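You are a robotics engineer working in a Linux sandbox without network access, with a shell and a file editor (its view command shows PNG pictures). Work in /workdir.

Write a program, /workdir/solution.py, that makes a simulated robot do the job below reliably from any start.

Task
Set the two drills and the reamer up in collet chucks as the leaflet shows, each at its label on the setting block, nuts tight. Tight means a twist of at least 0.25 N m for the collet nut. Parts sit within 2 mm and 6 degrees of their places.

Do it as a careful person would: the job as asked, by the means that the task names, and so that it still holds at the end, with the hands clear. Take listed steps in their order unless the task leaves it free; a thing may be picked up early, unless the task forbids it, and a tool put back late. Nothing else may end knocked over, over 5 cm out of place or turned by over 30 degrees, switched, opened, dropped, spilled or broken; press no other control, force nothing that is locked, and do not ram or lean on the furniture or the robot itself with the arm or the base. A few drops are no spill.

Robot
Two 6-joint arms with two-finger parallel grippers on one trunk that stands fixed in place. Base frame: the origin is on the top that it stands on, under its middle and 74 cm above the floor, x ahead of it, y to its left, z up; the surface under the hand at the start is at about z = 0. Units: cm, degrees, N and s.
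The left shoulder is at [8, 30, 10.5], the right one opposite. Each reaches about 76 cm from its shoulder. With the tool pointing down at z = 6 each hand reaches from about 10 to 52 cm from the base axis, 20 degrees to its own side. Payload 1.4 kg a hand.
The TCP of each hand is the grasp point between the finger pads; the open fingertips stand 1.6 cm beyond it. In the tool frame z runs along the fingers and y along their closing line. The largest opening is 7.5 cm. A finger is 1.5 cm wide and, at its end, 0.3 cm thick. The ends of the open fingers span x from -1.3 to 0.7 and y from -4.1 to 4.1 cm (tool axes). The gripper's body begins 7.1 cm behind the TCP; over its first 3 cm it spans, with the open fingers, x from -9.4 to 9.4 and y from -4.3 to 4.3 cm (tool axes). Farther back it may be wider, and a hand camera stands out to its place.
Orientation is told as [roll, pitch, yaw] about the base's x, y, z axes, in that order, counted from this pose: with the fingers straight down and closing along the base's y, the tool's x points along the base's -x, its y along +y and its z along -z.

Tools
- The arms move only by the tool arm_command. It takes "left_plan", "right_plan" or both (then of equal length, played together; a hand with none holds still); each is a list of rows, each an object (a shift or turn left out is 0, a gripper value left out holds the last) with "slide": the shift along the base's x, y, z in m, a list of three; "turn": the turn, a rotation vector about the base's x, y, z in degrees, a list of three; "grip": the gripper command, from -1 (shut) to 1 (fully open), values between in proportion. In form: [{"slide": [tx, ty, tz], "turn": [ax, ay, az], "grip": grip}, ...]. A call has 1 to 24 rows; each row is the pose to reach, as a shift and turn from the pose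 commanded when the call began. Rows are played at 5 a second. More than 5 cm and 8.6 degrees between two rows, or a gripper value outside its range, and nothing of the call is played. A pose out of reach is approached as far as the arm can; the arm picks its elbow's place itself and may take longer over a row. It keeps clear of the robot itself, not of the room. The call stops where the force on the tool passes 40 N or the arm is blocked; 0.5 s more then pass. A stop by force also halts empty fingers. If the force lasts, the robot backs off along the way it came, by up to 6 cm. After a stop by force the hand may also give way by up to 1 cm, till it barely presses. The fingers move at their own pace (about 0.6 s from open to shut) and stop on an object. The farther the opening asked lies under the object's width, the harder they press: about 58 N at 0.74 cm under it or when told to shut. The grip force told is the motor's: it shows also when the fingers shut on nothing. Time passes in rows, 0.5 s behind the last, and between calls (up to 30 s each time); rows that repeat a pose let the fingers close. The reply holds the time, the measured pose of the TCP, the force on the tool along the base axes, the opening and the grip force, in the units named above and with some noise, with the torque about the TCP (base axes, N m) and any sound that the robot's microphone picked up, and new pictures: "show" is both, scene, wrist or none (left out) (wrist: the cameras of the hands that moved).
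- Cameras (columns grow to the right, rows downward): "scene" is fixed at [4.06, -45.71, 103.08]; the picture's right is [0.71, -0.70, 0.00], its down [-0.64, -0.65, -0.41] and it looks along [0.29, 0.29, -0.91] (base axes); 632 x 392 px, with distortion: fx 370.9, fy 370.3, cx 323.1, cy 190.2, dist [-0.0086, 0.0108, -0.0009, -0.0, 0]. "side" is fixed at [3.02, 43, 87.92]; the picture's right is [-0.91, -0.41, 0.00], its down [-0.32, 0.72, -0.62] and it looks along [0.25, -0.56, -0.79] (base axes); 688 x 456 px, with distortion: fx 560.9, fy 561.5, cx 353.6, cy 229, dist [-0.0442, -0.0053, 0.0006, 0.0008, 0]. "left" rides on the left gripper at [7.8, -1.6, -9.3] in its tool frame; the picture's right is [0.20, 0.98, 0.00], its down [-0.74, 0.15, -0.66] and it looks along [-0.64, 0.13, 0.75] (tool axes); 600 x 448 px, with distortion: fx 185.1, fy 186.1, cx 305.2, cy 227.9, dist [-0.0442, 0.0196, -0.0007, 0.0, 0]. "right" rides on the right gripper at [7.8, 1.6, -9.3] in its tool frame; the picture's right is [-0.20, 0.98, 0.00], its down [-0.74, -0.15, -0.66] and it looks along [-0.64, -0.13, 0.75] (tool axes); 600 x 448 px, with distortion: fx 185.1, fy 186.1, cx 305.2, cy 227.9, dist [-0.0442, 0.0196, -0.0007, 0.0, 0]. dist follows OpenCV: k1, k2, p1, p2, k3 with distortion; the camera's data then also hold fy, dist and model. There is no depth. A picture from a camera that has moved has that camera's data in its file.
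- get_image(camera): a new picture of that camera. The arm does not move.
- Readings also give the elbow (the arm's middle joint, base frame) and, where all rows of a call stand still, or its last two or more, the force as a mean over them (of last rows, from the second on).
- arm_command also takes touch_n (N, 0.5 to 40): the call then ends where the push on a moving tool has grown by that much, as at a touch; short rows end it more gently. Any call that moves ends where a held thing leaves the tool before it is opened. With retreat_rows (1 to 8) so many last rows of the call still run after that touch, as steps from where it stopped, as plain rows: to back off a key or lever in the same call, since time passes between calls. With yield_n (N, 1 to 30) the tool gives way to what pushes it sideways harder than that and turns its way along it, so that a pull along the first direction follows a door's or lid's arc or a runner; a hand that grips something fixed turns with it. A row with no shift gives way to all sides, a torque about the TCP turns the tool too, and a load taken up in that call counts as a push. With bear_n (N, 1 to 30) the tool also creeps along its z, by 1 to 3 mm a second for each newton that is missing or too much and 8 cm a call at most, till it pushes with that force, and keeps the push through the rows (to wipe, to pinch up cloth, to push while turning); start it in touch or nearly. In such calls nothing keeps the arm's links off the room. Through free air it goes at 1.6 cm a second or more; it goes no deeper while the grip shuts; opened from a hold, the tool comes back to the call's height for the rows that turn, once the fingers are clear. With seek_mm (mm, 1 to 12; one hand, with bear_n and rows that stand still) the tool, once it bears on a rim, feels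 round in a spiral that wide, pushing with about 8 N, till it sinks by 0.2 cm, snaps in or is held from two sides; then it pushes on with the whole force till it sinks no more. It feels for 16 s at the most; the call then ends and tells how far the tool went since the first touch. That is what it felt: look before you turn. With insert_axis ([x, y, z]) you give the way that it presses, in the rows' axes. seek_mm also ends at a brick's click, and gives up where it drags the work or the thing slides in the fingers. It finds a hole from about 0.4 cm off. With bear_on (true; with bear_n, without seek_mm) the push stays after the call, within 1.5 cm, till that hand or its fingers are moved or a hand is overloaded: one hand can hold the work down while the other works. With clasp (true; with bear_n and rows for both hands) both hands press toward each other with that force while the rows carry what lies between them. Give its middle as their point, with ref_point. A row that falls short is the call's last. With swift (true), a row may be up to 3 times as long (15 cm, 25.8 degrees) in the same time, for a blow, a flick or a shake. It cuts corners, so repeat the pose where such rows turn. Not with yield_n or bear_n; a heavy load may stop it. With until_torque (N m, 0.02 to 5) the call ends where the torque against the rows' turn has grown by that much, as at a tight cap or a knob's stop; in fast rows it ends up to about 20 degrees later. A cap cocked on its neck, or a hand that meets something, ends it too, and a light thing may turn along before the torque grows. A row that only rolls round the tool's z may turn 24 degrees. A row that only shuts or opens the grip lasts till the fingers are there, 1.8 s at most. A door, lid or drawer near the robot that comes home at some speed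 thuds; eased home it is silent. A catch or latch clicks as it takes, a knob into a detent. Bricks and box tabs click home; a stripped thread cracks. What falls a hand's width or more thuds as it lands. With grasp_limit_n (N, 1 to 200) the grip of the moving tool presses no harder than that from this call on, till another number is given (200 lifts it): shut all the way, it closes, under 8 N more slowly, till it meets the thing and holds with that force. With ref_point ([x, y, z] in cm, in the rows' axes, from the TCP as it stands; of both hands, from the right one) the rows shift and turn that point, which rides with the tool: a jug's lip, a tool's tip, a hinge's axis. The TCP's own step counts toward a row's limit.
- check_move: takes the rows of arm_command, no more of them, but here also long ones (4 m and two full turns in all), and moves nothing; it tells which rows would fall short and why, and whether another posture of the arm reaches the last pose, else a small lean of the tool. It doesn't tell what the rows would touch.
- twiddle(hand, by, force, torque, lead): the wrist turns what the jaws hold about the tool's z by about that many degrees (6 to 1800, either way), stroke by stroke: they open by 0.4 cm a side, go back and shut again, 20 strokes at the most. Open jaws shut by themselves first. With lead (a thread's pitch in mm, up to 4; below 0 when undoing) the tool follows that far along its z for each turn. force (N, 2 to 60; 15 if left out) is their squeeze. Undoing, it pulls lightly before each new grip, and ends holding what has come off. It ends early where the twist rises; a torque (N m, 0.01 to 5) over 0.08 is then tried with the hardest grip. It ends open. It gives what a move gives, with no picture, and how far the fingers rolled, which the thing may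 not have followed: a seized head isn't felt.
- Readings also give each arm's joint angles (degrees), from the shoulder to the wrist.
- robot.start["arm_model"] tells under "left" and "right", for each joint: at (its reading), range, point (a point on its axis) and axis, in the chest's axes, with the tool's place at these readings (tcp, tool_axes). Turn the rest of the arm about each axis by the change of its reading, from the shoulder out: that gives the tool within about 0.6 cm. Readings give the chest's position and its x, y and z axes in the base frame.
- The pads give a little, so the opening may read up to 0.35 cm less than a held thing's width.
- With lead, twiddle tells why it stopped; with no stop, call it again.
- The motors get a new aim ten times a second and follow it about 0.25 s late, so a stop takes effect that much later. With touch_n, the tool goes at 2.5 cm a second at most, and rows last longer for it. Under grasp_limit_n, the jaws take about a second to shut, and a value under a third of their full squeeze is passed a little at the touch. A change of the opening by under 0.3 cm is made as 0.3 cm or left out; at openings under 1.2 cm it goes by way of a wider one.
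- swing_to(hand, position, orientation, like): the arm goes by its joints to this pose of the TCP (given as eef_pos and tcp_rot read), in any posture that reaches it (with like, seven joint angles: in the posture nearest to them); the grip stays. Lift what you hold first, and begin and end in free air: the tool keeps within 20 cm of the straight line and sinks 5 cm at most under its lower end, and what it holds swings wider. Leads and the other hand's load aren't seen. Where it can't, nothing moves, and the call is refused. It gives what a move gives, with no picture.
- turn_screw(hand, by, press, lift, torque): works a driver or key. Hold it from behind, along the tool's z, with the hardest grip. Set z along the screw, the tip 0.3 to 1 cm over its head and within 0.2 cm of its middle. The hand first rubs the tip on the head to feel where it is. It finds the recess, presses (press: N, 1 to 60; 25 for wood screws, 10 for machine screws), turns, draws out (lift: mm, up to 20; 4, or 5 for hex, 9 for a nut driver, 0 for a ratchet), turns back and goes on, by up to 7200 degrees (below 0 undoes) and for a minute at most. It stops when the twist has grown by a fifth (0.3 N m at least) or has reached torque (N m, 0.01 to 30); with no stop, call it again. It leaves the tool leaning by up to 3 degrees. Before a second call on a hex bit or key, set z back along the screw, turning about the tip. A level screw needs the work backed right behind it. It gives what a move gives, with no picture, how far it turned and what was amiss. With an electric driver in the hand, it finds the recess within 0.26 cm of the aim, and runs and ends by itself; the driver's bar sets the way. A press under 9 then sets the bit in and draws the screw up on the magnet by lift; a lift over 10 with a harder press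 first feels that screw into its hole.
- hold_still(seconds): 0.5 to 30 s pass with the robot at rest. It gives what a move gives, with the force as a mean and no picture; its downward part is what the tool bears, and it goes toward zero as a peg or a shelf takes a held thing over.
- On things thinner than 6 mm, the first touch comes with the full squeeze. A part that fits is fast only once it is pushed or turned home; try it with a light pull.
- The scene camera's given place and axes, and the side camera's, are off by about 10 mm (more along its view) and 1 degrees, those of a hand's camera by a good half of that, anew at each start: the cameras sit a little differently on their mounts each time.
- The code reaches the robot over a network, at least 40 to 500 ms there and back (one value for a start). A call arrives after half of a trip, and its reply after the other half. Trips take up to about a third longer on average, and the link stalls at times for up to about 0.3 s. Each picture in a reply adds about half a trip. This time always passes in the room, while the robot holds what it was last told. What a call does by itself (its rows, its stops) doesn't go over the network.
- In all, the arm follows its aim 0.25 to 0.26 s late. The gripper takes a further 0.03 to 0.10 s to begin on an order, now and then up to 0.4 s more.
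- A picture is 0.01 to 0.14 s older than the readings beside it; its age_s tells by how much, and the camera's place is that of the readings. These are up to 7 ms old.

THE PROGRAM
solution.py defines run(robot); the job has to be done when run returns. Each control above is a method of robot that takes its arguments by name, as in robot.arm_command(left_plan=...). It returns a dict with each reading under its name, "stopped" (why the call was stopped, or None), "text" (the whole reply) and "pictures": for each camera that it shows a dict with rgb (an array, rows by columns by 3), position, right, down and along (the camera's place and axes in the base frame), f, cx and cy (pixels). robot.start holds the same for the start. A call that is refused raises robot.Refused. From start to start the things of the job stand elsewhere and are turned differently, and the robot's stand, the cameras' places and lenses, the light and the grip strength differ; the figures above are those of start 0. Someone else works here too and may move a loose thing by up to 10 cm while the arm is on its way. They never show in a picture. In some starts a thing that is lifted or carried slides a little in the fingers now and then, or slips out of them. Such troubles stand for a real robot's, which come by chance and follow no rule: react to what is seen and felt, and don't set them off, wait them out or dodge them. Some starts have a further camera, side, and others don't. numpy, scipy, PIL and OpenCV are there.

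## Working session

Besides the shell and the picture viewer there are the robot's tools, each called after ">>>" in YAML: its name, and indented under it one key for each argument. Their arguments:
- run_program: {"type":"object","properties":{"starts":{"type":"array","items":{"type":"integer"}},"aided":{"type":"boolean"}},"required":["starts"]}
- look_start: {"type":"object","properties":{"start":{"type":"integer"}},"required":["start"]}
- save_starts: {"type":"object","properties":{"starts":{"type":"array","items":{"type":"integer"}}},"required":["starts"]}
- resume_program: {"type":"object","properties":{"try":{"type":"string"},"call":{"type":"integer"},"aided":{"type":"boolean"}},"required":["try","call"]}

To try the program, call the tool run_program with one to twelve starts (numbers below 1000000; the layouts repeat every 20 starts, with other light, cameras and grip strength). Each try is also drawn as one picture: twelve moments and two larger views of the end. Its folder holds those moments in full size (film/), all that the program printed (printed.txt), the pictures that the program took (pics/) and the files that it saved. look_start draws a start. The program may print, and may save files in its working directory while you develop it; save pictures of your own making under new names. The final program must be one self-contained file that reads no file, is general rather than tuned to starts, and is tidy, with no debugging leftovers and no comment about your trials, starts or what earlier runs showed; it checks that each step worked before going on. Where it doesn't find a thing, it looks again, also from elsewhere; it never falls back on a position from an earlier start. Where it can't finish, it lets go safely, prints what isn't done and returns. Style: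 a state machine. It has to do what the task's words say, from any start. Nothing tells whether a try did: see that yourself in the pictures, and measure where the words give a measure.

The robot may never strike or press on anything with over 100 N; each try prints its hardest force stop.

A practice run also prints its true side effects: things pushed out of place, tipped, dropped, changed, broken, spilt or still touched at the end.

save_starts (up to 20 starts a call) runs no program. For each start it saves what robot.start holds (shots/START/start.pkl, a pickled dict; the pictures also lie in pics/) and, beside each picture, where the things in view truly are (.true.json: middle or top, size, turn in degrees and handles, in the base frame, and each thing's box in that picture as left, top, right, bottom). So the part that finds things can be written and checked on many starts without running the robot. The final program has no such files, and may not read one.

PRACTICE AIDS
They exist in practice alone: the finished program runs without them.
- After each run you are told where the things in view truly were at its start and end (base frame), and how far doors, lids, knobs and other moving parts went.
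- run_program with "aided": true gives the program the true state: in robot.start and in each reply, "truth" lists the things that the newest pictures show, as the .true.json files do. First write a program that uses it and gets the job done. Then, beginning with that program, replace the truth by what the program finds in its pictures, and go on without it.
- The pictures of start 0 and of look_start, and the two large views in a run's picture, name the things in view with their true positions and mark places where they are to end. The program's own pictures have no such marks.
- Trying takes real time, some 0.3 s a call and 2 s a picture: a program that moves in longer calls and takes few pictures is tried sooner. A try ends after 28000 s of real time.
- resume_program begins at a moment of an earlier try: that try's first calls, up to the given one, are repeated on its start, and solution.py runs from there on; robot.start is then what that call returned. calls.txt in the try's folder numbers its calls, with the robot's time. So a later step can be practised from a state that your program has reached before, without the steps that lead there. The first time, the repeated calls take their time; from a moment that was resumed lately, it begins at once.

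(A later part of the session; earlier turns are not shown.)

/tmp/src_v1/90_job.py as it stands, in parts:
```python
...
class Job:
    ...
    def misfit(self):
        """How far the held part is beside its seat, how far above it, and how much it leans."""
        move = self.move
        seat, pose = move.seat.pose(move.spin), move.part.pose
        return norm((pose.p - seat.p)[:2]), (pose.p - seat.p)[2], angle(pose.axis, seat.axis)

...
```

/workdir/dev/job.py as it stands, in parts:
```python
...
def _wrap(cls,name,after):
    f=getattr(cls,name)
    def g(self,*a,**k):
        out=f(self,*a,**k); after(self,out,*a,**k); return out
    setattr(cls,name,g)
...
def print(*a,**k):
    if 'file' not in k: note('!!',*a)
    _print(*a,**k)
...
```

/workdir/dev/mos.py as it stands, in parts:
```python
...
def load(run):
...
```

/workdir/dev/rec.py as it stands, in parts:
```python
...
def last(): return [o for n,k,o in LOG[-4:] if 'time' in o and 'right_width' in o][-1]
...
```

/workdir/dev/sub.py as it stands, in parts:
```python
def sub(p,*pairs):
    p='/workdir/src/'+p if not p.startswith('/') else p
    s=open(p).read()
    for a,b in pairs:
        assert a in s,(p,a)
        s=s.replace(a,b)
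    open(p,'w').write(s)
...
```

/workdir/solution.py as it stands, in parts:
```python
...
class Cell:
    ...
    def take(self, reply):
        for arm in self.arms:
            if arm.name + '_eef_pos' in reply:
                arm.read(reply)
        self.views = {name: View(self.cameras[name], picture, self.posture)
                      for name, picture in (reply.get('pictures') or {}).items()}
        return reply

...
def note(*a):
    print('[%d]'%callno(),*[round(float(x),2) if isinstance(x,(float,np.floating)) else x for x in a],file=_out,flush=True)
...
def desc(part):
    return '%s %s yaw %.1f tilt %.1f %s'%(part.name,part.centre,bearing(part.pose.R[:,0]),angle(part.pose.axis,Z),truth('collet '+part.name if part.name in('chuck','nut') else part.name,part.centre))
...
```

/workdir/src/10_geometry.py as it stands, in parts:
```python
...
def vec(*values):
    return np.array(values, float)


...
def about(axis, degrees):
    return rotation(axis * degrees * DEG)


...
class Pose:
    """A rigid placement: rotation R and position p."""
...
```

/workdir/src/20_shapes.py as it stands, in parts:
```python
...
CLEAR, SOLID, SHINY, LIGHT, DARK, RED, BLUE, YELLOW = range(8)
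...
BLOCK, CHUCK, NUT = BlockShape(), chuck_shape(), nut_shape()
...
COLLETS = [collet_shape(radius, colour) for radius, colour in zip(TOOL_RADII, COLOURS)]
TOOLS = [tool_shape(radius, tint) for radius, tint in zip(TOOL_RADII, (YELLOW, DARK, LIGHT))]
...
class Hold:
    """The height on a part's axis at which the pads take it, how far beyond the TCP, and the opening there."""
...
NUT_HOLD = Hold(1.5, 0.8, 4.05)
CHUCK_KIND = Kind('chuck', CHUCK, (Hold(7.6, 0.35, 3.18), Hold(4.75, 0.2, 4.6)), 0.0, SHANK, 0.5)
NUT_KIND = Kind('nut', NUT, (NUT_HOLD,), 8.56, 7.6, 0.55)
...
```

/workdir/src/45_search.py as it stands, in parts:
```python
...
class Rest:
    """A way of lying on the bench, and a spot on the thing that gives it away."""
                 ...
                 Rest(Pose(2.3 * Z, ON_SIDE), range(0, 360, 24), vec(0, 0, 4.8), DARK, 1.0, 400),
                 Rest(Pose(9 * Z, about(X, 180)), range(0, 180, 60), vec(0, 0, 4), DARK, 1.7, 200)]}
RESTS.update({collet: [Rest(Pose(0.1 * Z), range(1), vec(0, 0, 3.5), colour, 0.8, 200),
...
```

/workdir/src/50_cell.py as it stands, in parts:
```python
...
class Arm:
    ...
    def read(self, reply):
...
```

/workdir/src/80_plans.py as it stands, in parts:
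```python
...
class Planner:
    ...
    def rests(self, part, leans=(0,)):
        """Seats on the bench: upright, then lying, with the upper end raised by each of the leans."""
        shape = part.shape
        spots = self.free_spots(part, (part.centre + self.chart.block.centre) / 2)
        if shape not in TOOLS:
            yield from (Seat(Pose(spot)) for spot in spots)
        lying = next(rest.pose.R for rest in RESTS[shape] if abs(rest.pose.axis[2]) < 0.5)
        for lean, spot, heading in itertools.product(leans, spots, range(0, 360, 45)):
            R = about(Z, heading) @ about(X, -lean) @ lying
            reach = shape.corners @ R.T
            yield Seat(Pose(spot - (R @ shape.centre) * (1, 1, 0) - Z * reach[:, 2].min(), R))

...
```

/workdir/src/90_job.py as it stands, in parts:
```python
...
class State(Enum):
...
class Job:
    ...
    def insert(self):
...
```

```bash
cd /workdir && cat src/90*; cat dev/job.py dev/rec.py dev/build.sh dev/replay.py
```

```text
# ---------------------------------------------------------------- the job, as a state machine

class State(Enum):
    SURVEY, SEARCH, INSPECT, CHOOSE, APPROACH, GRASP, CARRY, INSERT, RELEASE, TIGHTEN, RECOVER, FINISH = range(12)


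LOOKOUTS = {'right': (-55, -5, 40), 'left': (10, -30, -65)}
THREAD_PITCH, TIGHT_TORQUE, MOST_TURN = 0.15, 0.5, 2400
MOST_LOOKS, MOST_SETBACKS = 18, 10


class Job:
    """Each state is a method that does one step, checks it, and names the next state."""

    def __init__(self, robot):
        self.robot, self.cell = robot, Cell(robot)
        self.chart = Chart(self.cell)
        self.planner, self.scout = Planner(self.chart), Scout(self.chart)
        self.move = self.lead = None
        self.setbacks = self.setbacks_in_hand = 0
        self.state = State.SURVEY

    def run(self):
        while self.state:
            self.step()

    def step(self):
        try:
            self.state = getattr(self, self.state.name.lower())()
        except (Setback, self.robot.Refused) as trouble:
            print(f'{self.state.name.lower()}: {trouble}')
            self.setbacks += 1
            self.state = State.RECOVER if self.state is not State.FINISH else None

    def make_way(self, arm):
        for other in self.cell.arms:
            if other is not arm:
                park(other)

    def lose(self, part, why):
        """Give up the belief about where a part is, and have it searched for near its last place."""
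        self.scout = Scout(self.chart, part.centre)
        self.chart.forget(part)
        raise Setback(f'the {part.name} {why}')

    # ------------------------------------------------------------ looking for things

    def survey(self):
        cell = self.cell
        for arm in cell.arms:
            self.scout.add(cell.picture(arm.name))
        for arm in (cell.right, cell.left):
            for heading in LOOKOUTS[arm.name]:
                opening = 7.5 if heading == LOOKOUTS[arm.name][0] else 0
                travel(arm, facing_out(arm.side, heading, 24, 21, 12), opening, show='wrist')
                self.scout.add(cell.picture(arm.name))
            park(arm)
        self.scout.add(cell.picture('scene'))
        return State.SEARCH

    def peer_at(self, point, distance, eyes=()):
        """Take a picture of a point for the search. Gives the place it was taken from."""
        vantage = self.planner.vantage(point, distance, eyes)
        if not vantage:
            return point + Z
        arm, tool = vantage
        self.planner.shunned.append(tool)
        self.make_way(arm)
        travel(arm, tool, 7.5, show='wrist')
        self.scout.add(self.cell.picture(arm.name))
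        return arm.camera.pose.p

    def search(self):
        scout, chart = self.scout, self.chart
        scout.review()
        scout.find_fixtures()
        self.lead = scout.find_parts() if chart.block else None
        if self.lead and len(scout.refuted) < MOST_LOOKS:
            return State.INSPECT
        if not chart.missing or scout.looks >= MOST_LOOKS:
            return State.CHOOSE if chart.block else State.FINISH
        self.peer_at(scout.next_spot(), 16)
        return State.SEARCH

    def inspect(self):
        part, place = self.lead
        self.peer_at(place, 9, [self.peer_at(place, 9)])
        self.scout.examine(part, place)
        return State.SEARCH

    # ------------------------------------------------------------ moving a part

    def choose(self):
        chart = self.chart
        self.move, self.setbacks_in_hand = None, 0
        if any(part.kind is NUT_KIND and part.station is not None and not part.tight for part in chart.parts):
            return State.TIGHTEN
        level = min(len(chart.stack(station)) for station in range(3))
        if level == len(STEPS):
            return State.FINISH
        kinds = [kind for kind in dict.fromkeys(STEPS[level]) if chart.seats(kind)]
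        for kind in sorted(kinds, key=lambda kind: chart.seats(kind)[0].pose().p[1]):
            self.move = self.planner.transfer(kind)
            if self.move:
                return State.APPROACH
        self.scout = Scout(chart)
        self.setbacks += 3
        raise Setback(f'no {kinds[0].name} is within reach')

    def see_part(self):
        move = self.move
        if not self.chart.recognise(self.chart.look(move.arm), move.part):
            self.lose(move.part, 'is not where it was')

    def approach(self):
        move = self.move
        self.make_way(move.arm)
        goal = backed(move.taking(), STAND_OFF)
        travel(move.arm, goal, move.hold.opening + 0.3, show='wrist')
        self.see_part()
        distance, degrees = goal.gap(backed(move.taking(), STAND_OFF))
        return State.GRASP if distance < 1 and degrees < 8 else State.CHOOSE

    def grasp(self):
        move = self.move
        arm, part, hold = move.arm, move.part, move.hold
        arm.glide(backed(move.taking(), 2.5), opening=hold.opening, show='wrist')
        self.see_part()
        for _ in range(3):
            arm.glide(move.taking(), 0.6, touch_n=10)
            if arm.pose.gap(move.taking())[0] < 0.25:
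                break
        if arm.pose.gap(move.taking())[0] > 0.45:
            raise Setback(f'the hand does not get to the {part.name}')
        lift = self.planner.lift_for(part.kind, part.pose)
        arm.grip(0)
        if not hold.fits(arm.width):
            self.lose(part, 'is not between the fingers')
        held = arm.pose.inverse @ part.pose
        held = held.shifted(-Y * (held @ (Z * hold.height))[1])
        part.put(held, doubt(part.shape, held.R, 0.1, 1, 2, Z * hold.height), arm.linkage)
        arm.held, part.hold = part, hold
        arm.glide(arm.pose.shifted(Z * lift), 1.5, show='wrist')
        self.see_load()
        return State.CARRY

    def slide(self, size=1.0):
        """How the part may have moved in the fingers."""
        part = self.move.part
        return doubt(part.shape, part.placement.R, (0.3 * size, 0.03, 0.5 * size), (0.5, 6 * size, 0.5), 3,
                     Z * part.hold.height)

    def see_load(self, hidden=False):
        """Measure the seat, and how the part lies in the fingers; it may be hidden once it is in."""
        move, part = self.move, self.move.part
        view = self.chart.look(move.arm)
        for below in self.chart.stack(move.seat.station):
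            if norm(below.centre - move.arm.pose.p) < 20:
                self.cell.measure(view, below, 0.45)
        if hidden:
            self.cell.measure(view, part, 0.45)
        elif not any(self.cell.track(view, part, self.slide(size), least, part.spins)
                     for size, least in ((1, 0.5), (3, 0.45), (1, 0.3))):
            raise Setback(f'the {part.name} cannot be made out between the fingers')

    def carry(self):
        move = self.move
        move.spin = self.planner.spin(move)
        if move.spin is None:
            raise Setback(f'the {move.part.name} cannot be set down as it is held')
        travel(move.arm, move.placing(move.seat.entry + 1.5), show='wrist')
        if move.seat.carrier:
            self.see_load()
        return State.INSERT

    def lowest(self):
        """How far above its seat the part has to be let go, for the fingers to stay clear."""
        move = self.move
        room = Room(move.arm)
        return next((lift for lift in np.arange(0, move.seat.entry, 0.1) if move.seat.carrier is None
                     or room.hand_gap(move.placing(lift), move.arm.width + 0.2) > 0.25), move.seat.entry)

    def line_up(self, nudge):
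        """Hover just above the seat until the pictures show the part in line with it."""
        move = self.move
        for lift in (0.8, 0.4, 0.3, 0.3):
            move.arm.glide(move.placing(move.seat.entry + lift).shifted(nudge), 0.6, show='wrist')
            self.see_load()
            if lift < 0.5 and move.misfit()[0] < 0.1 + norm(nudge):
                break

    def lower(self, nudge):
        """Lower the part until it is down or something stops it; whether it is down."""
        move = self.move
        entry, lowest = move.seat.entry, self.lowest()
        lifts = [*np.arange(entry + 0.1, entry - 0.6, -0.2), *np.arange(entry - 0.9, lowest, -0.45)]
        lifts = [lift for lift in lifts if lift > lowest] + [lowest if lowest else -0.3] * 2
        for _ in range(3):
            before = move.misfit()[1]
            goals = [move.placing(lift).shifted(nudge) for lift in lifts if lift < before]
            move.arm.play(move.arm.postures(goals or [move.arm.pose]), touch_n=7, show='wrist')
            self.see_load(hidden=True)
            if move.misfit()[1] < lowest + 0.35:
                return True
            if before - move.misfit()[1] < 0.25:
                break
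        return False

    def feel_rim(self):
        """A tool stopped by the collet's face tells the height of its foot, which one camera cannot."""
        move, kalman = self.move, self.cell.kalman
        x, y, _ = move.part.pose.p
        kalman.loosen(move.part.slot, self.slide())
        kalman.observe(vec(0, 0, 1, y, -x, 0) @ (move.part.jacobian() - move.seat.carrier.jacobian()),
                       move.seat.entry - 0.05 - move.misfit()[1], 0.06)
        self.see_load(hidden=True)

    def insert(self):
        move = self.move
        if not move.seat.carrier:
            move.arm.glide(move.placing(-0.4), 0.4, touch_n=6)
            return State.RELEASE
        for attempt in range(6):
            nudge = about(Z, attempt * 137) @ X * 0.08 * np.sqrt(max(attempt - 1, 0))
            self.line_up(nudge)
            if self.lower(nudge):
                return State.RELEASE
            if move.part.shape in TOOLS:
                if move.misfit()[1] < move.seat.entry - 2:
                    return State.RELEASE
                self.feel_rim()
            if move.part.shape is CHUCK:
                move.spin += (-1) ** attempt * 2 * attempt
        raise Setback(f'the {move.part.name} does not go in')

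    def release(self):
        move = self.move
        arm, part, seat = move.arm, move.part, move.seat
        arm.held = None
        if seat.carrier:
            self.chart.settle(part, seat)
        else:
            self.chart.admit(part, seat.pose(move.spin))
        arm.grip(move.hold.opening)
        arm.glide(backed(arm.pose, 3.5), 1.5, show='wrist')
        if not seat.carrier:
            self.see_part()
            return State.CHOOSE
        leeway = doubt(part.shape, part.placement.R, (0.15, 0.15, 0.5), 3)
        fit = self.cell.track(self.chart.look(arm), part, leeway, 0.35)
        _, above, lean = move.misfit()
        if not fit or above > (1.2 if part.shape in TOOLS else 0.5) or lean > 6:
            self.lose(part, 'does not sit in its place')
        self.chart.settle(part, seat)
        self.setbacks, self.planner.shunned = 0, []
        return State.CHOOSE

    # ------------------------------------------------------------ tightening

    def tighten(self):
        nut = next(part for part in self.chart.parts if part.kind is NUT_KIND and part.station is not None
                   and not part.tight)
        chuck, plan = nut.carrier, self.planner.stroke(nut)
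        if not plan:
            raise Setback('neither arm can turn the nut')
        arm, pitch, first, last = plan

        def tool(azimuth):
            return Pose(chuck.pose @ (Z * nut.placement.p[2])) @ NUT_HOLD.grasp(azimuth, pitch)

        def heading():
            return (first + last) / 2 + wrap(bearing(-arm.pose.R[:, 0]) - (first + last) / 2)

        def swing(end):
            count = int(abs(end - heading()) / 7.8) + 1
            return arm.postures(map(tool, [*np.linspace(heading(), end, count + 1)[1:], end]))

        def turn(end, opening, rests, **options):
            start = heading()
            reply = arm.play([arm.linkage.q] * rests + swing(end), opening, 0.3, **options)
            nut.placement = nut.placement.shifted(-Z * (start - heading()) / 360 * THREAD_PITCH)
            if not NUT_HOLD.fits(arm.width):
                raise Setback('the fingers did not close on the nut')
            return start - heading(), reply['stopped']

        self.make_way(arm)
        middle = (first + last) / 2
        travel(arm, backed(tool(middle), 3.5), STROKE_OPENING + 0.6, show='wrist')
        self.cell.measure(self.chart.look(arm), chuck, 0.4)
        arm.glide(tool(middle), 1.0, opening=STROKE_OPENING)
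        turned = 0
        while turned < MOST_TURN:
            arm.play([arm.linkage.q] + swing(first), STROKE_OPENING, 0.3)
            degrees, stopped = turn(last, NUT_HOLD.width - 0.35, 2, until_torque=0.3)
            turned += degrees
            while stopped and heading() > last - 3:
                turned += turn(heading() - 3, 0, 2)[0]
                nut.tight = arm.torque[2] > TIGHT_TORQUE
                if nut.tight:
                    arm.grip(STROKE_OPENING + 0.6)
                    arm.glide(backed(arm.pose, 3.5), 1.5, show='wrist')
                    return State.CHOOSE
        raise Setback('the nut does not come tight')

    # ------------------------------------------------------------ when something goes wrong

    def recover(self):
        move = self.move
        if self.setbacks > MOST_SETBACKS + 4:
            return State.FINISH
        if move and move.arm.held and move.hold.fits(move.arm.width):
            return self.recover_in_hand()
        if move:
            self.move = None
            if move.arm.held:
                self.scout = Scout(self.chart, move.part.centre)
                self.chart.forget(move.part)
                move.arm.held = None
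            elif move.part in self.chart.loose:
                self.planner.shunned.append(move.taking())
        for arm in self.cell.arms:
            if Room(arm, alone=True).gap(arm.linkage.q, arm.width) < 1:
                arm.grip(min(arm.width + 1.5, 7.5))
                arm.glide(backed(arm.pose, 3), 1.5)
        if self.setbacks > MOST_SETBACKS:
            return State.FINISH
        if not self.chart.missing:
            return State.CHOOSE
        self.robot.hold_still(seconds=2)
        if move:
            self.scout.add(self.cell.picture(move.arm.name))
        return State.SEARCH

    def recover_in_hand(self):
        """Try another way to the seat; failing that, put the part down to take it anew."""
        move = self.move
        self.setbacks_in_hand += 1
        if move.spin is not None:
            self.planner.shunned.append(move.placing(0))
        if Room(move.arm, alone=True).gap(move.arm.linkage.q, move.arm.width) < 0.5:
            move.arm.glide(move.arm.pose.shifted(Z * np.clip(move.seat.entry + 1 - move.misfit()[1], 1, 9)), 1.0)
        if self.setbacks_in_hand > 1 or self.setbacks > MOST_SETBACKS:
            self.move = self.planner.aside(move) or move
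        return State.CARRY

    def finish(self):
        for station, colour in enumerate(('red', 'blue', 'yellow')):
            stack = self.chart.stack(station)
            undone = [f'no {step[station].name} is set in' for step in STEPS[len(stack):]]
            if undone or not stack[-1].tight:
                print(f'Not done at the {colour} label:', ', '.join(undone) or 'the nut is not tight')
        for arm in self.cell.arms:
            park(arm)


def run(robot):
    Job(robot).run()
RESUME=None; LIMIT=None
def _wrap(cls,name,after):
    f=getattr(cls,name)
    def g(self,*a,**k):
        out=f(self,*a,**k); after(self,out,*a,**k); return out
    setattr(cls,name,g)
def _fit(f): return 'sup %.2f len %d off %.1f'%(f.support,f.length,norm(f.offset)) if f else 'NOFIT'
_wrap(Cell,'track',lambda s,o,view,thing,*a,**k: note('  track',desc(thing),_fit(o)))
_wrap(Job,'see_load',lambda s,o: note('  load',np.round(s.misfit(),2) if s.move.spin is not None else '', 'F',s.move.arm.force,'w',s.move.arm.width))
def _moved(s,o,*a,**k):
    if k.get('touch_n') or k.get('until_torque') and o['stopped'] or k.get('bear_n'): st(s,'  play')
_wrap(Arm,'play',_moved)
_wrap(Arm,'grip',lambda s,o,*a,**k: st(s,'  grip'))
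_print=print
def print(*a,**k):
    if 'file' not in k: note('!!',*a)
    _print(*a,**k)
def main(r):
    if r.start['time']>1:
        job=restore(r,*RESUME); job.robot=job.cell.robot=r; job.cell.take(r.start)
    else: job=Job(r)
    while job.state:
        checkpoint(job); s=job.state; t=time.process_time()
        note('==',s.name,'t=%.0f'%last()['time'],'cpu=%.0f'%t)
        job.step()
        if s.name in('SURVEY','SEARCH'):
            for th in job.cell.things[1:]: note('   ',desc(th))
        if s is State.CHOOSE and job.state is State.APPROACH:
            m=job.move; note('   plan',m.arm.name,desc(m.part),'->',m.seat.station,'pitch %.0f'%np.degrees(np.arctan2(-m.grasp.R[2,0],-m.grasp.R[2,2])),'tilt %.0f'%angle(m.taking().axis,-Z))
        save_log()
        if LIMIT and LIMIT(job): break
    note('END t=%.0f cpu=%.0f'%(last()['time'],time.process_time()))
import pickle, traceback, os, glob, time
LOG=[]; BASE=[0]
_out=open('notes.txt','w')
np.set_printoptions(precision=2, suppress=True, linewidth=250)
def callno(): return len(LOG)-1+BASE[0]
def note(*a):
    print('[%d]'%callno(),*[round(float(x),2) if isinstance(x,(float,np.floating)) else x for x in a],file=_out,flush=True)
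def _strip(o):
    o=dict(o)
    if o.get('pictures'): o['pictures']={c:{k:v for k,v in p.items() if k!='rgb'} for c,p in o['pictures'].items()}
    return o
class Rec:
    def __init__(self, robot):
        self._r = robot; LOG.append(('start', {}, _strip(robot.start))); self.start = robot.start; self.Refused = robot.Refused
    def __getattr__(self, name):
        f = getattr(self._r, name)
        def call(**kw):
            try: out = f(**kw)
            except self.Refused as e:
                LOG.append((name,kw,{'refused':str(e)})); note('REFUSED',e); raise
            LOG.append((name, kw, _strip(out)))
            if out.get('stopped'): note('   stopped:',out['stopped'][:90])
            if 'heard' in out.get('text',''): note('   ',[l for l in out['text'].split('\n') if 'heard' in l])
            return out
        return call
def _consts():
    c={}
    for n,v in list(globals().items()):
        if n.isupper() and isinstance(v,(Shape,Kind)): c[n]=v
        if n.isupper() and isinstance(v,list) and v and isinstance(v[0],(Shape,Kind)): c.update({n+str(i):x for i,x in enumerate(v)})
    for n,v in list(c.items()):
        for i,h in enumerate(getattr(v,'holds',())): c[n+'.hold%d'%i]=h
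    c.update({n:v for n,v in globals().items() if isinstance(v,type) and v.__module__==Pose.__module__})
    c.update({'State.'+s.name:s for s in State})
    return c
def checkpoint(obj):
    ids={id(v):n for n,v in _consts().items()}
    class P(pickle.Pickler):
        def persistent_id(s,o):
            if isinstance(o,Rec): return 'robot'
            if isinstance(o,View): return 'view'
            return ids.get(id(o))
    os.makedirs('ck',exist_ok=True)
    with open('ck/%d.pkl'%callno(),'wb') as f: P(f).dump(obj)
def restore(r,run,call):
    c=_consts(); c['robot']=r; c['view']=None; BASE[0]=call
    class U(pickle.Unpickler):
        def persistent_load(s,n): return c[n]
    return U(open(glob.glob('/workdir/runs/%s/ck/%d.pkl'%(run,call))[0],'rb')).load()
def save_log():
    pickle.dump([('skip',{},{})]*BASE[0]+LOG, open('log.pkl', 'wb'))
def last(): return [o for n,k,o in LOG[-4:] if 'time' in o and 'right_width' in o][-1]
def st(arm,tag=''):
    o=last(); note(tag,'p',arm.pose.p,'w',arm.width,'F',arm.force,'T',arm.torque)
def truth(name,near):
    T=next((o['truth'] for n,k,o in LOG[::-1] if o.get('truth')),[])
    ts=[t for t in T if t['name']==name]
    if ts:
        t=min(ts,key=lambda t:norm(near-t['centre'])); return 'true-est %s yaw %s tilt %s'%(np.array(t['centre'])-near,t['yaw'],t['tilt'])
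    return ''
def desc(part):
    return '%s %s yaw %.1f tilt %.1f %s'%(part.name,part.centre,bearing(part.pose.R[:,0]),angle(part.pose.axis,Z),truth('collet '+part.name if part.name in('chuck','nut') else part.name,part.centre))
def run(robot):
    r = Rec(robot)
    try: main(r)
    except Exception: traceback.print_exc(); traceback.print_exc(file=_out)
    finally: save_log(); _out.close()
#!/bin/bash
# build.sh job.py ['python line' ...] -> solution.py with recorder ; build.sh final -> clean
cd /workdir
if [ "$1" = final ]; then cat src/*.py > solution.py; else cat src/*.py dev/rec.py dev/$1 > solution.py; shift; for l in "$@"; do echo "$l" >> solution.py; done; fi
python3 -m py_compile solution.py
# offline replay of a logged run from a checkpoint
exec(open('/workdir/dev/lib.py').read())
os.makedirs('/tmp/rp',exist_ok=True); os.chdir('/tmp/rp')
exec(open('/workdir/dev/rec.py').read())
_out=sys.stdout
class Stop(Exception): pass
class Replay:
    class Refused(Exception): pass
    def __init__(s,run,call): s.L=load(run); s.i=call; s.start=s.L[call][2]; s.until=10**9
    def __getattr__(s,name):
        def call(**kw):
            s.i+=1
            if s.i>s.until or s.i>=len(s.L): raise Stop()
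            n,k,o=s.L[s.i]
            if n!=name: raise Stop('diverged at %d: %s vs %s'%(s.i,name,n))
            return o
        return call
def at(run,call):
    LOG.clear(); rp=Replay(run,call); r=Rec(rp)
    job=restore(r,run,call); job.robot=job.cell.robot=r; job.cell.take(r.start); return job,rp
def cks(run): return sorted(int(os.path.basename(f)[:-4]) for f in glob.glob('/workdir/runs/%s/ck/*.pkl'%run))
def seen(run,call):
    """job at the last checkpoint before the call, with the arms and picture of that call (no measurements)"""
    job,rp=at(run,max(c for c in cks(run) if c<call))
    for i in range(rp.i+1,call+1):
        if 'time' in rp.L[i][2]: job.cell.take(dict(rp.L[i][2],pictures=rp.L[i][2].get('pictures') if i==call else None)); LOG.append(rp.L[i])
    return job
def out(ims,cols): sheet(ims,cols,'/workdir/v/o.png')
```

```bash
cd /workdir && cat dev/sub.py dev/lib.py dev/p2.py && python3 - <<'E'
import sys; sys.path.insert(0,'dev')
exec(open('dev/sub.py').read())
E
free -m; nproc; du -sh runs; df -h . | tail -1
```

```text
def sub(p,*pairs):
    p='/workdir/src/'+p if not p.startswith('/') else p
    s=open(p).read()
    for a,b in pairs:
        assert a in s,(p,a)
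        s=s.replace(a,b)
    open(p,'w').write(s)
def between(p,a,b,new):
    p='/workdir/src/'+p if not p.startswith('/') else p
    s=open(p).read(); i=s.index(a); j=s.index(b,i+1) if b else len(s)
    open(p,'w').write(s[:i]+new+s[j:])
# loads src/*.py into this namespace + debug helpers
import os; os.environ['OPENBLAS_NUM_THREADS']='1'
import glob as _g, sys, pickle, time
for _f in sorted(_g.glob('/workdir/src/*.py')):
    exec(compile(open(_f).read(), _f, 'exec'))
sys.path.insert(0,'/workdir/dev')
from mos import load, sheet
np.set_printoptions(precision=2, suppress=True, linewidth=200)
class Fake:
    def __init__(self, start): self.start = start
def overlay(cell, view, things, k=2, crop=None, pad=25):
    im = np.clip(view.image*1.25,0,255).astype(np.uint8)[:, :, ::-1]
    allu=[]
    pts=[]
    for t in things:
        P = view.camera.pose.inverse @ t.pose
        e = t.shape.outline(P.local(np.zeros(3)))
        e = e[view.frames(P @ e[:, :3])]
        if not len(e): continue
        h = cell.hidden(view.camera, t.pose @ e[:, :3], [t])
        for s in getattr(t.shape,'solids',[]): h |= s.hides(P.local(np.zeros(3)), e[:, :3], -0.07)
        u = view.pixels(P @ e[~h, :3]); pts.append(u)
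        u2 = view.pixels(P @ (e[~h, :3]+0.01*e[~h,3:6])); 
        if crop is t: allu.append(view.pixels(P @ e[:, :3]))
    x0=y0=0
    if allu:
        a=np.vstack(allu); c=(a.min(0)+a.max(0))/2; r=(a.max(0)-a.min(0)).max()/2+pad
        x0,y0=(c-r).astype(int); n=int(2*r)
        im=cv2.copyMakeBorder(im,400,400,400,400,0)[y0+400:y0+400+n,x0+400:x0+400+n]
        k=k/n
    im = cv2.resize(im, None, fx=k, fy=k, interpolation=cv2.INTER_CUBIC)
    for u in pts:
        for x, y in u: cv2.circle(im, (int(((x-x0+.5)*k-.5)*8), int(((y-y0+.5)*k-.5)*8)), 9, (0,255,0), -1, cv2.LINE_AA, 3)
    return im
def label(im,s):
    cv2.putText(im,s,(3,14),0,0.45,(0,0,0),3); cv2.putText(im,s,(3,14),0,0.45,(0,255,255),1); return im
SHAPES={'collet chuck':CHUCK,'collet nut':NUT,'large collet':COLLETS[0],'small collet':COLLETS[1],'medium collet':COLLETS[2],'spot drill':TOOLS[0],'twist drill':TOOLS[1],'reamer':TOOLS[2],'chuck stand':CHUCK_STAND,'drill stand':TOOL_STAND,'leaflet':LEAFLET}
def truth_of(log):
    T={}
    for n,k,o in log:
        for t in o.get('truth',[]): T[(t['name'],tuple(t['centre']))]=t
    return list(T.values())
def true_pose(t):
    s=SHAPES[t['name']]
    return Pose(np.array(t['centre'])-Z*(s.height/2 if s is not NUT else 1.3), about(Z,t['yaw']))
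exec(open('/workdir/dev/lib.py').read())
W=pickle.load(open('/workdir/dev/worlds.pkl','rb'))
def build(n):
    st=pickle.load(open(f'/workdir/shots/{n}/start.pkl','rb')); job=Job(Fake(st)); ch=job.chart; cell=job.cell
    for name,p,R in W[n]:
        if name in ('block','chuck stand','drill stand','leaflet'): ch.fixed[SHAPES.get(name,BLOCK)]=cell.add(name,SHAPES.get(name,BLOCK),Pose(p,R),np.zeros(6))
        else:
            part=[q for q in ch.parts if q.shape is SHAPES[name] and q not in cell.things][0]; part.put(Pose(p,R),np.zeros(6)); cell.things.append(part)
    return job
def describe(m):
    arm=m.arm; a=m.taking(); q=arm.linkage.joints_for(a); pl=m.job.planner
    m.part.put(m.grasp.inverse,np.zeros(6),arm.linkage); arm.held=m.part; m.spin=pl.spin(m)
    b=m.placing(0); q2=arm.linkage.joints_for(b)
    pitch=np.degrees(np.arctan2(-m.grasp.R[2,0],-m.grasp.R[2,2]))
    arm.held=None; m.part.put(m.seat.pose(m.spin),np.zeros(6)); m.part.station=m.seat.station
    if m.seat.carrier: m.part.put(m.seat.carrier.pose.inverse@m.part.pose,np.zeros(6),m.seat.carrier)
    return '%s%s %s%.0f(%.0f,%.0f)'%(m.part.name[:2]+('F' if m.hold.width==4.6 else ''),'R' if m.seat.station is None else m.seat.station,arm.name[0],pitch,slack(q),slack(q2))
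if __name__=='__main__':
  for n in map(int,sys.argv[1:]):
    job=build(n); out=[]; t0=time.time()
    for i in range(int(os.environ.get("N",22))):
        try: s=job.choose()
        except Setback as e: out.append('FAIL '+str(e)); break
        if s is State.FINISH: break
        if s is State.TIGHTEN:
            job.nut=[q for q in job.chart.parts if q.kind is NUT_KIND and q.station is not None and not q.tight][0]; p=job.planner.stroke(job.nut); out.append('T(%s%d,%d)'%(p[0].name[0],p[1],p[2]-p[3]) if p else 'TFAIL'); job.nut.tight=True
        else: job.move.job=job; out.append(describe(job.move))
    print(n,'%.0fs'%(time.time()-t0),' '.join(out),flush=True)
               total        used        free      shared  buff/cache   available
Mem:            3984         336        3525          13         344        3648
Swap:              0           0           0
2
910M	runs
/dev/vda        252G  2.5G   79G   4% /
```

```bash
cd /workdir && python3 - <<'E'
exec(open('dev/sub.py').read())
sub('90_job.py',("        self.robot.hold_still(seconds=2)\n","        self.cell.take(self.robot.hold_still(seconds=2))\n"))
sub('/workdir/dev/job.py',("lambda s,o: note('  load',np.round(s.misfit(),2) if s.move.spin is not None else '',","lambda s,o,*a,**k: note('  load',np.round(s.move.misfit(),2) if s.move.spin is not None else '',"),
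("def _moved(","_wrap(Chart,'resemblance',lambda s,o,view,part: note('  resemblance',part.name,o))\n_wrap(Chart,'forget',lambda s,o,thing: note('  forget',thing.name))\n_wrap(Scout,'examine',lambda s,o,part,place: note('  examine',part.name,place,o,desc(part)))\n_wrap(Job,'peer_at',lambda s,o,point,*a,**k: note('  peer',point,'from',o))\ndef _moved("),
("if s.name in('SURVEY','SEARCH'):","if s.name in('SURVEY','SEARCH') and job.state is not State.SEARCH:"))
E
grep -n "def examine" -A22 src/75_scout.py | head -5; bash dev/build.sh job.py && wc -l solution.py
python3 - <<'E'
import pickle,numpy as np
W=pickle.load(open('/workdir/dev/worlds.pkl','rb'))
np.set_printoptions(precision=2,suppress=True)
for n,p,R in W[0]: print(n,p,R[:,2])
E
```

```text
117:    def examine(self, part, place):
118-        """Make out a part's pose near a place in the last two pictures; False if it is not there."""
119-        cell, chart = self.cell, self.chart
120-        trials = []
121-        for score, pose in self.guesses(self.sights(last=2), part.shape, place):
2309 solution.py
collet chuck [46.1 18.6  0.6] [0. 0. 1.]
large collet [ 19.3  -49.2    0.05] [0. 0. 1.]
spot drill [ 43.9  -54.8    0.55] [0. 0. 1.]
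collet chuck [48.02  0.97  2.4 ] [ 0.99 -0.1   0.  ]
small collet [ 19.4  -56.2    0.05] [0. 0. 1.]
twist drill [ 41.8  -42.6    0.55] [0. 0. 1.]
collet chuck [38.81 -2.78  0.86] [-0.29 -0.89  0.34]
medium collet [ 13.9  -41.8    0.05] [0. 0. 1.]
reamer [ 42.9  -48.7    0.55] [0. 0. 1.]
collet nut [12.4  9.1  0. ] [0. 0. 1.]
collet nut [26.6 11.8  0. ] [0. 0. 1.]
collet nut [14.7 -4.7  0. ] [0. 0. 1.]
chuck stand [43.3 11.4  0. ] [0. 0. 1.]
drill stand [ 39.9 -49.2   0. ] [0. 0. 1.]
block [ 30.94 -18.    -0.01] [ 0. -0.  1.]
```

View /workdir/start0/pics/000_side.png

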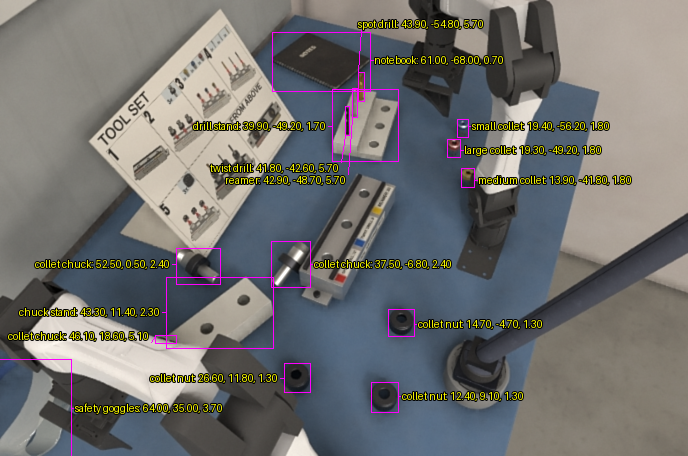

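```bash
cd /workdir && python3 - <<'E'
import pickle,numpy as np,json,glob
np.set_printoptions(precision=2,suppress=True)
for n in range(20):
    seen={}
    for f in glob.glob(f'shots/{n}/pics/*.true.json'):
        d=json.load(open(f)); d=d if isinstance(d,list) else d.get('things',d)
        for t in d:
            if abs(t.get('tilt',0))>2: seen[(t['name'],tuple(t['centre']))]=(t['yaw'],t['tilt'])
    print(n,seen)
E
```

```text
0 {('collet chuck', (52.5, 0.5, 2.4)): (78.0, 90), ('collet chuck', (37.5, -6.8, 2.4)): (38.0, 70)}
1 {}
2 {}
3 {('collet chuck', (25.0, 3.0, 2.1)): (-96.0, 90)}
4 {}
5 {('collet chuck', (21.6, 4.9, 2.1)): (85.0, 90)}
6 {}
7 {('collet chuck', (32.7, 6.9, 2.4)): (-116.0, 90)}
8 {}
9 {}
10 {}
11 {}
12 {}
13 {('collet chuck', (53.8, 11.2, 2.1)): (90.0, 90), ('collet chuck', (35.6, 5.6, 5.0)): (-96.0, 5)}
14 {}
15 {('collet chuck', (52.2, 9.1, 2.4)): (76.0, 90), ('collet chuck', (37.8, -1.0, 5.0)): (22.0, 3)}
16 {}
17 {('large collet', (25.4, -48.0, 1.1)): (-138.0, 81)}
18 {('collet chuck', (42.5, 4.2, 5.0)): (-126.0, 3)}
19 {}
```

```bash
cd /workdir && python3 - <<'E'
exec(open('dev/sub.py').read())
sub('20_shapes.py',("(Hold(7.6, 0.35, 3.18), Hold(4.75, 0.2, 4.6))","(Hold(7.6, 0.35, 3.18), Hold(4.75, 0.2, 4.6), Hold(2.2, 0.3, 1.75))"))
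sub('45_search.py',("                 Rest(Pose(9 * Z, about(X, 180))","                 Rest(Pose(0.85 * Z, about(X, 70)), range(0, 360, 24), vec(0, 0, 4.8), DARK, 1.0, 150),\n                 Rest(Pose(9 * Z, about(X, 180))"))
sub('80_plans.py',("        if shape not in TOOLS:\n            yield from","        if shape is NUT or shape in COLLETS:\n            yield from"))
E
N=6 timeout 500 python3 dev/p2.py 0
```

```text
0 45s ch2 l53(26,19) chR r105(12,27) ch1 r53(20,23) chR r-75(26,32) ch0 r53(30,33) me2 r15(29,29)
```

```bash
cd /workdir && python3 - <<'E'
exec(open('dev/sub.py').read())
sub('/workdir/dev/job.py',("    note('END t=%.0f cpu=%.0f'%(last()['time'],time.process_time()))","    import resource; note('END t=%.0f cpu=%.0f rss=%d'%(last()['time'],time.process_time(),resource.getrusage(0).ru_maxrss/1000))"))
E
bash dev/build.sh job.py "LIMIT=lambda job: last()['time']>1500"
```

```text
(no output)
```

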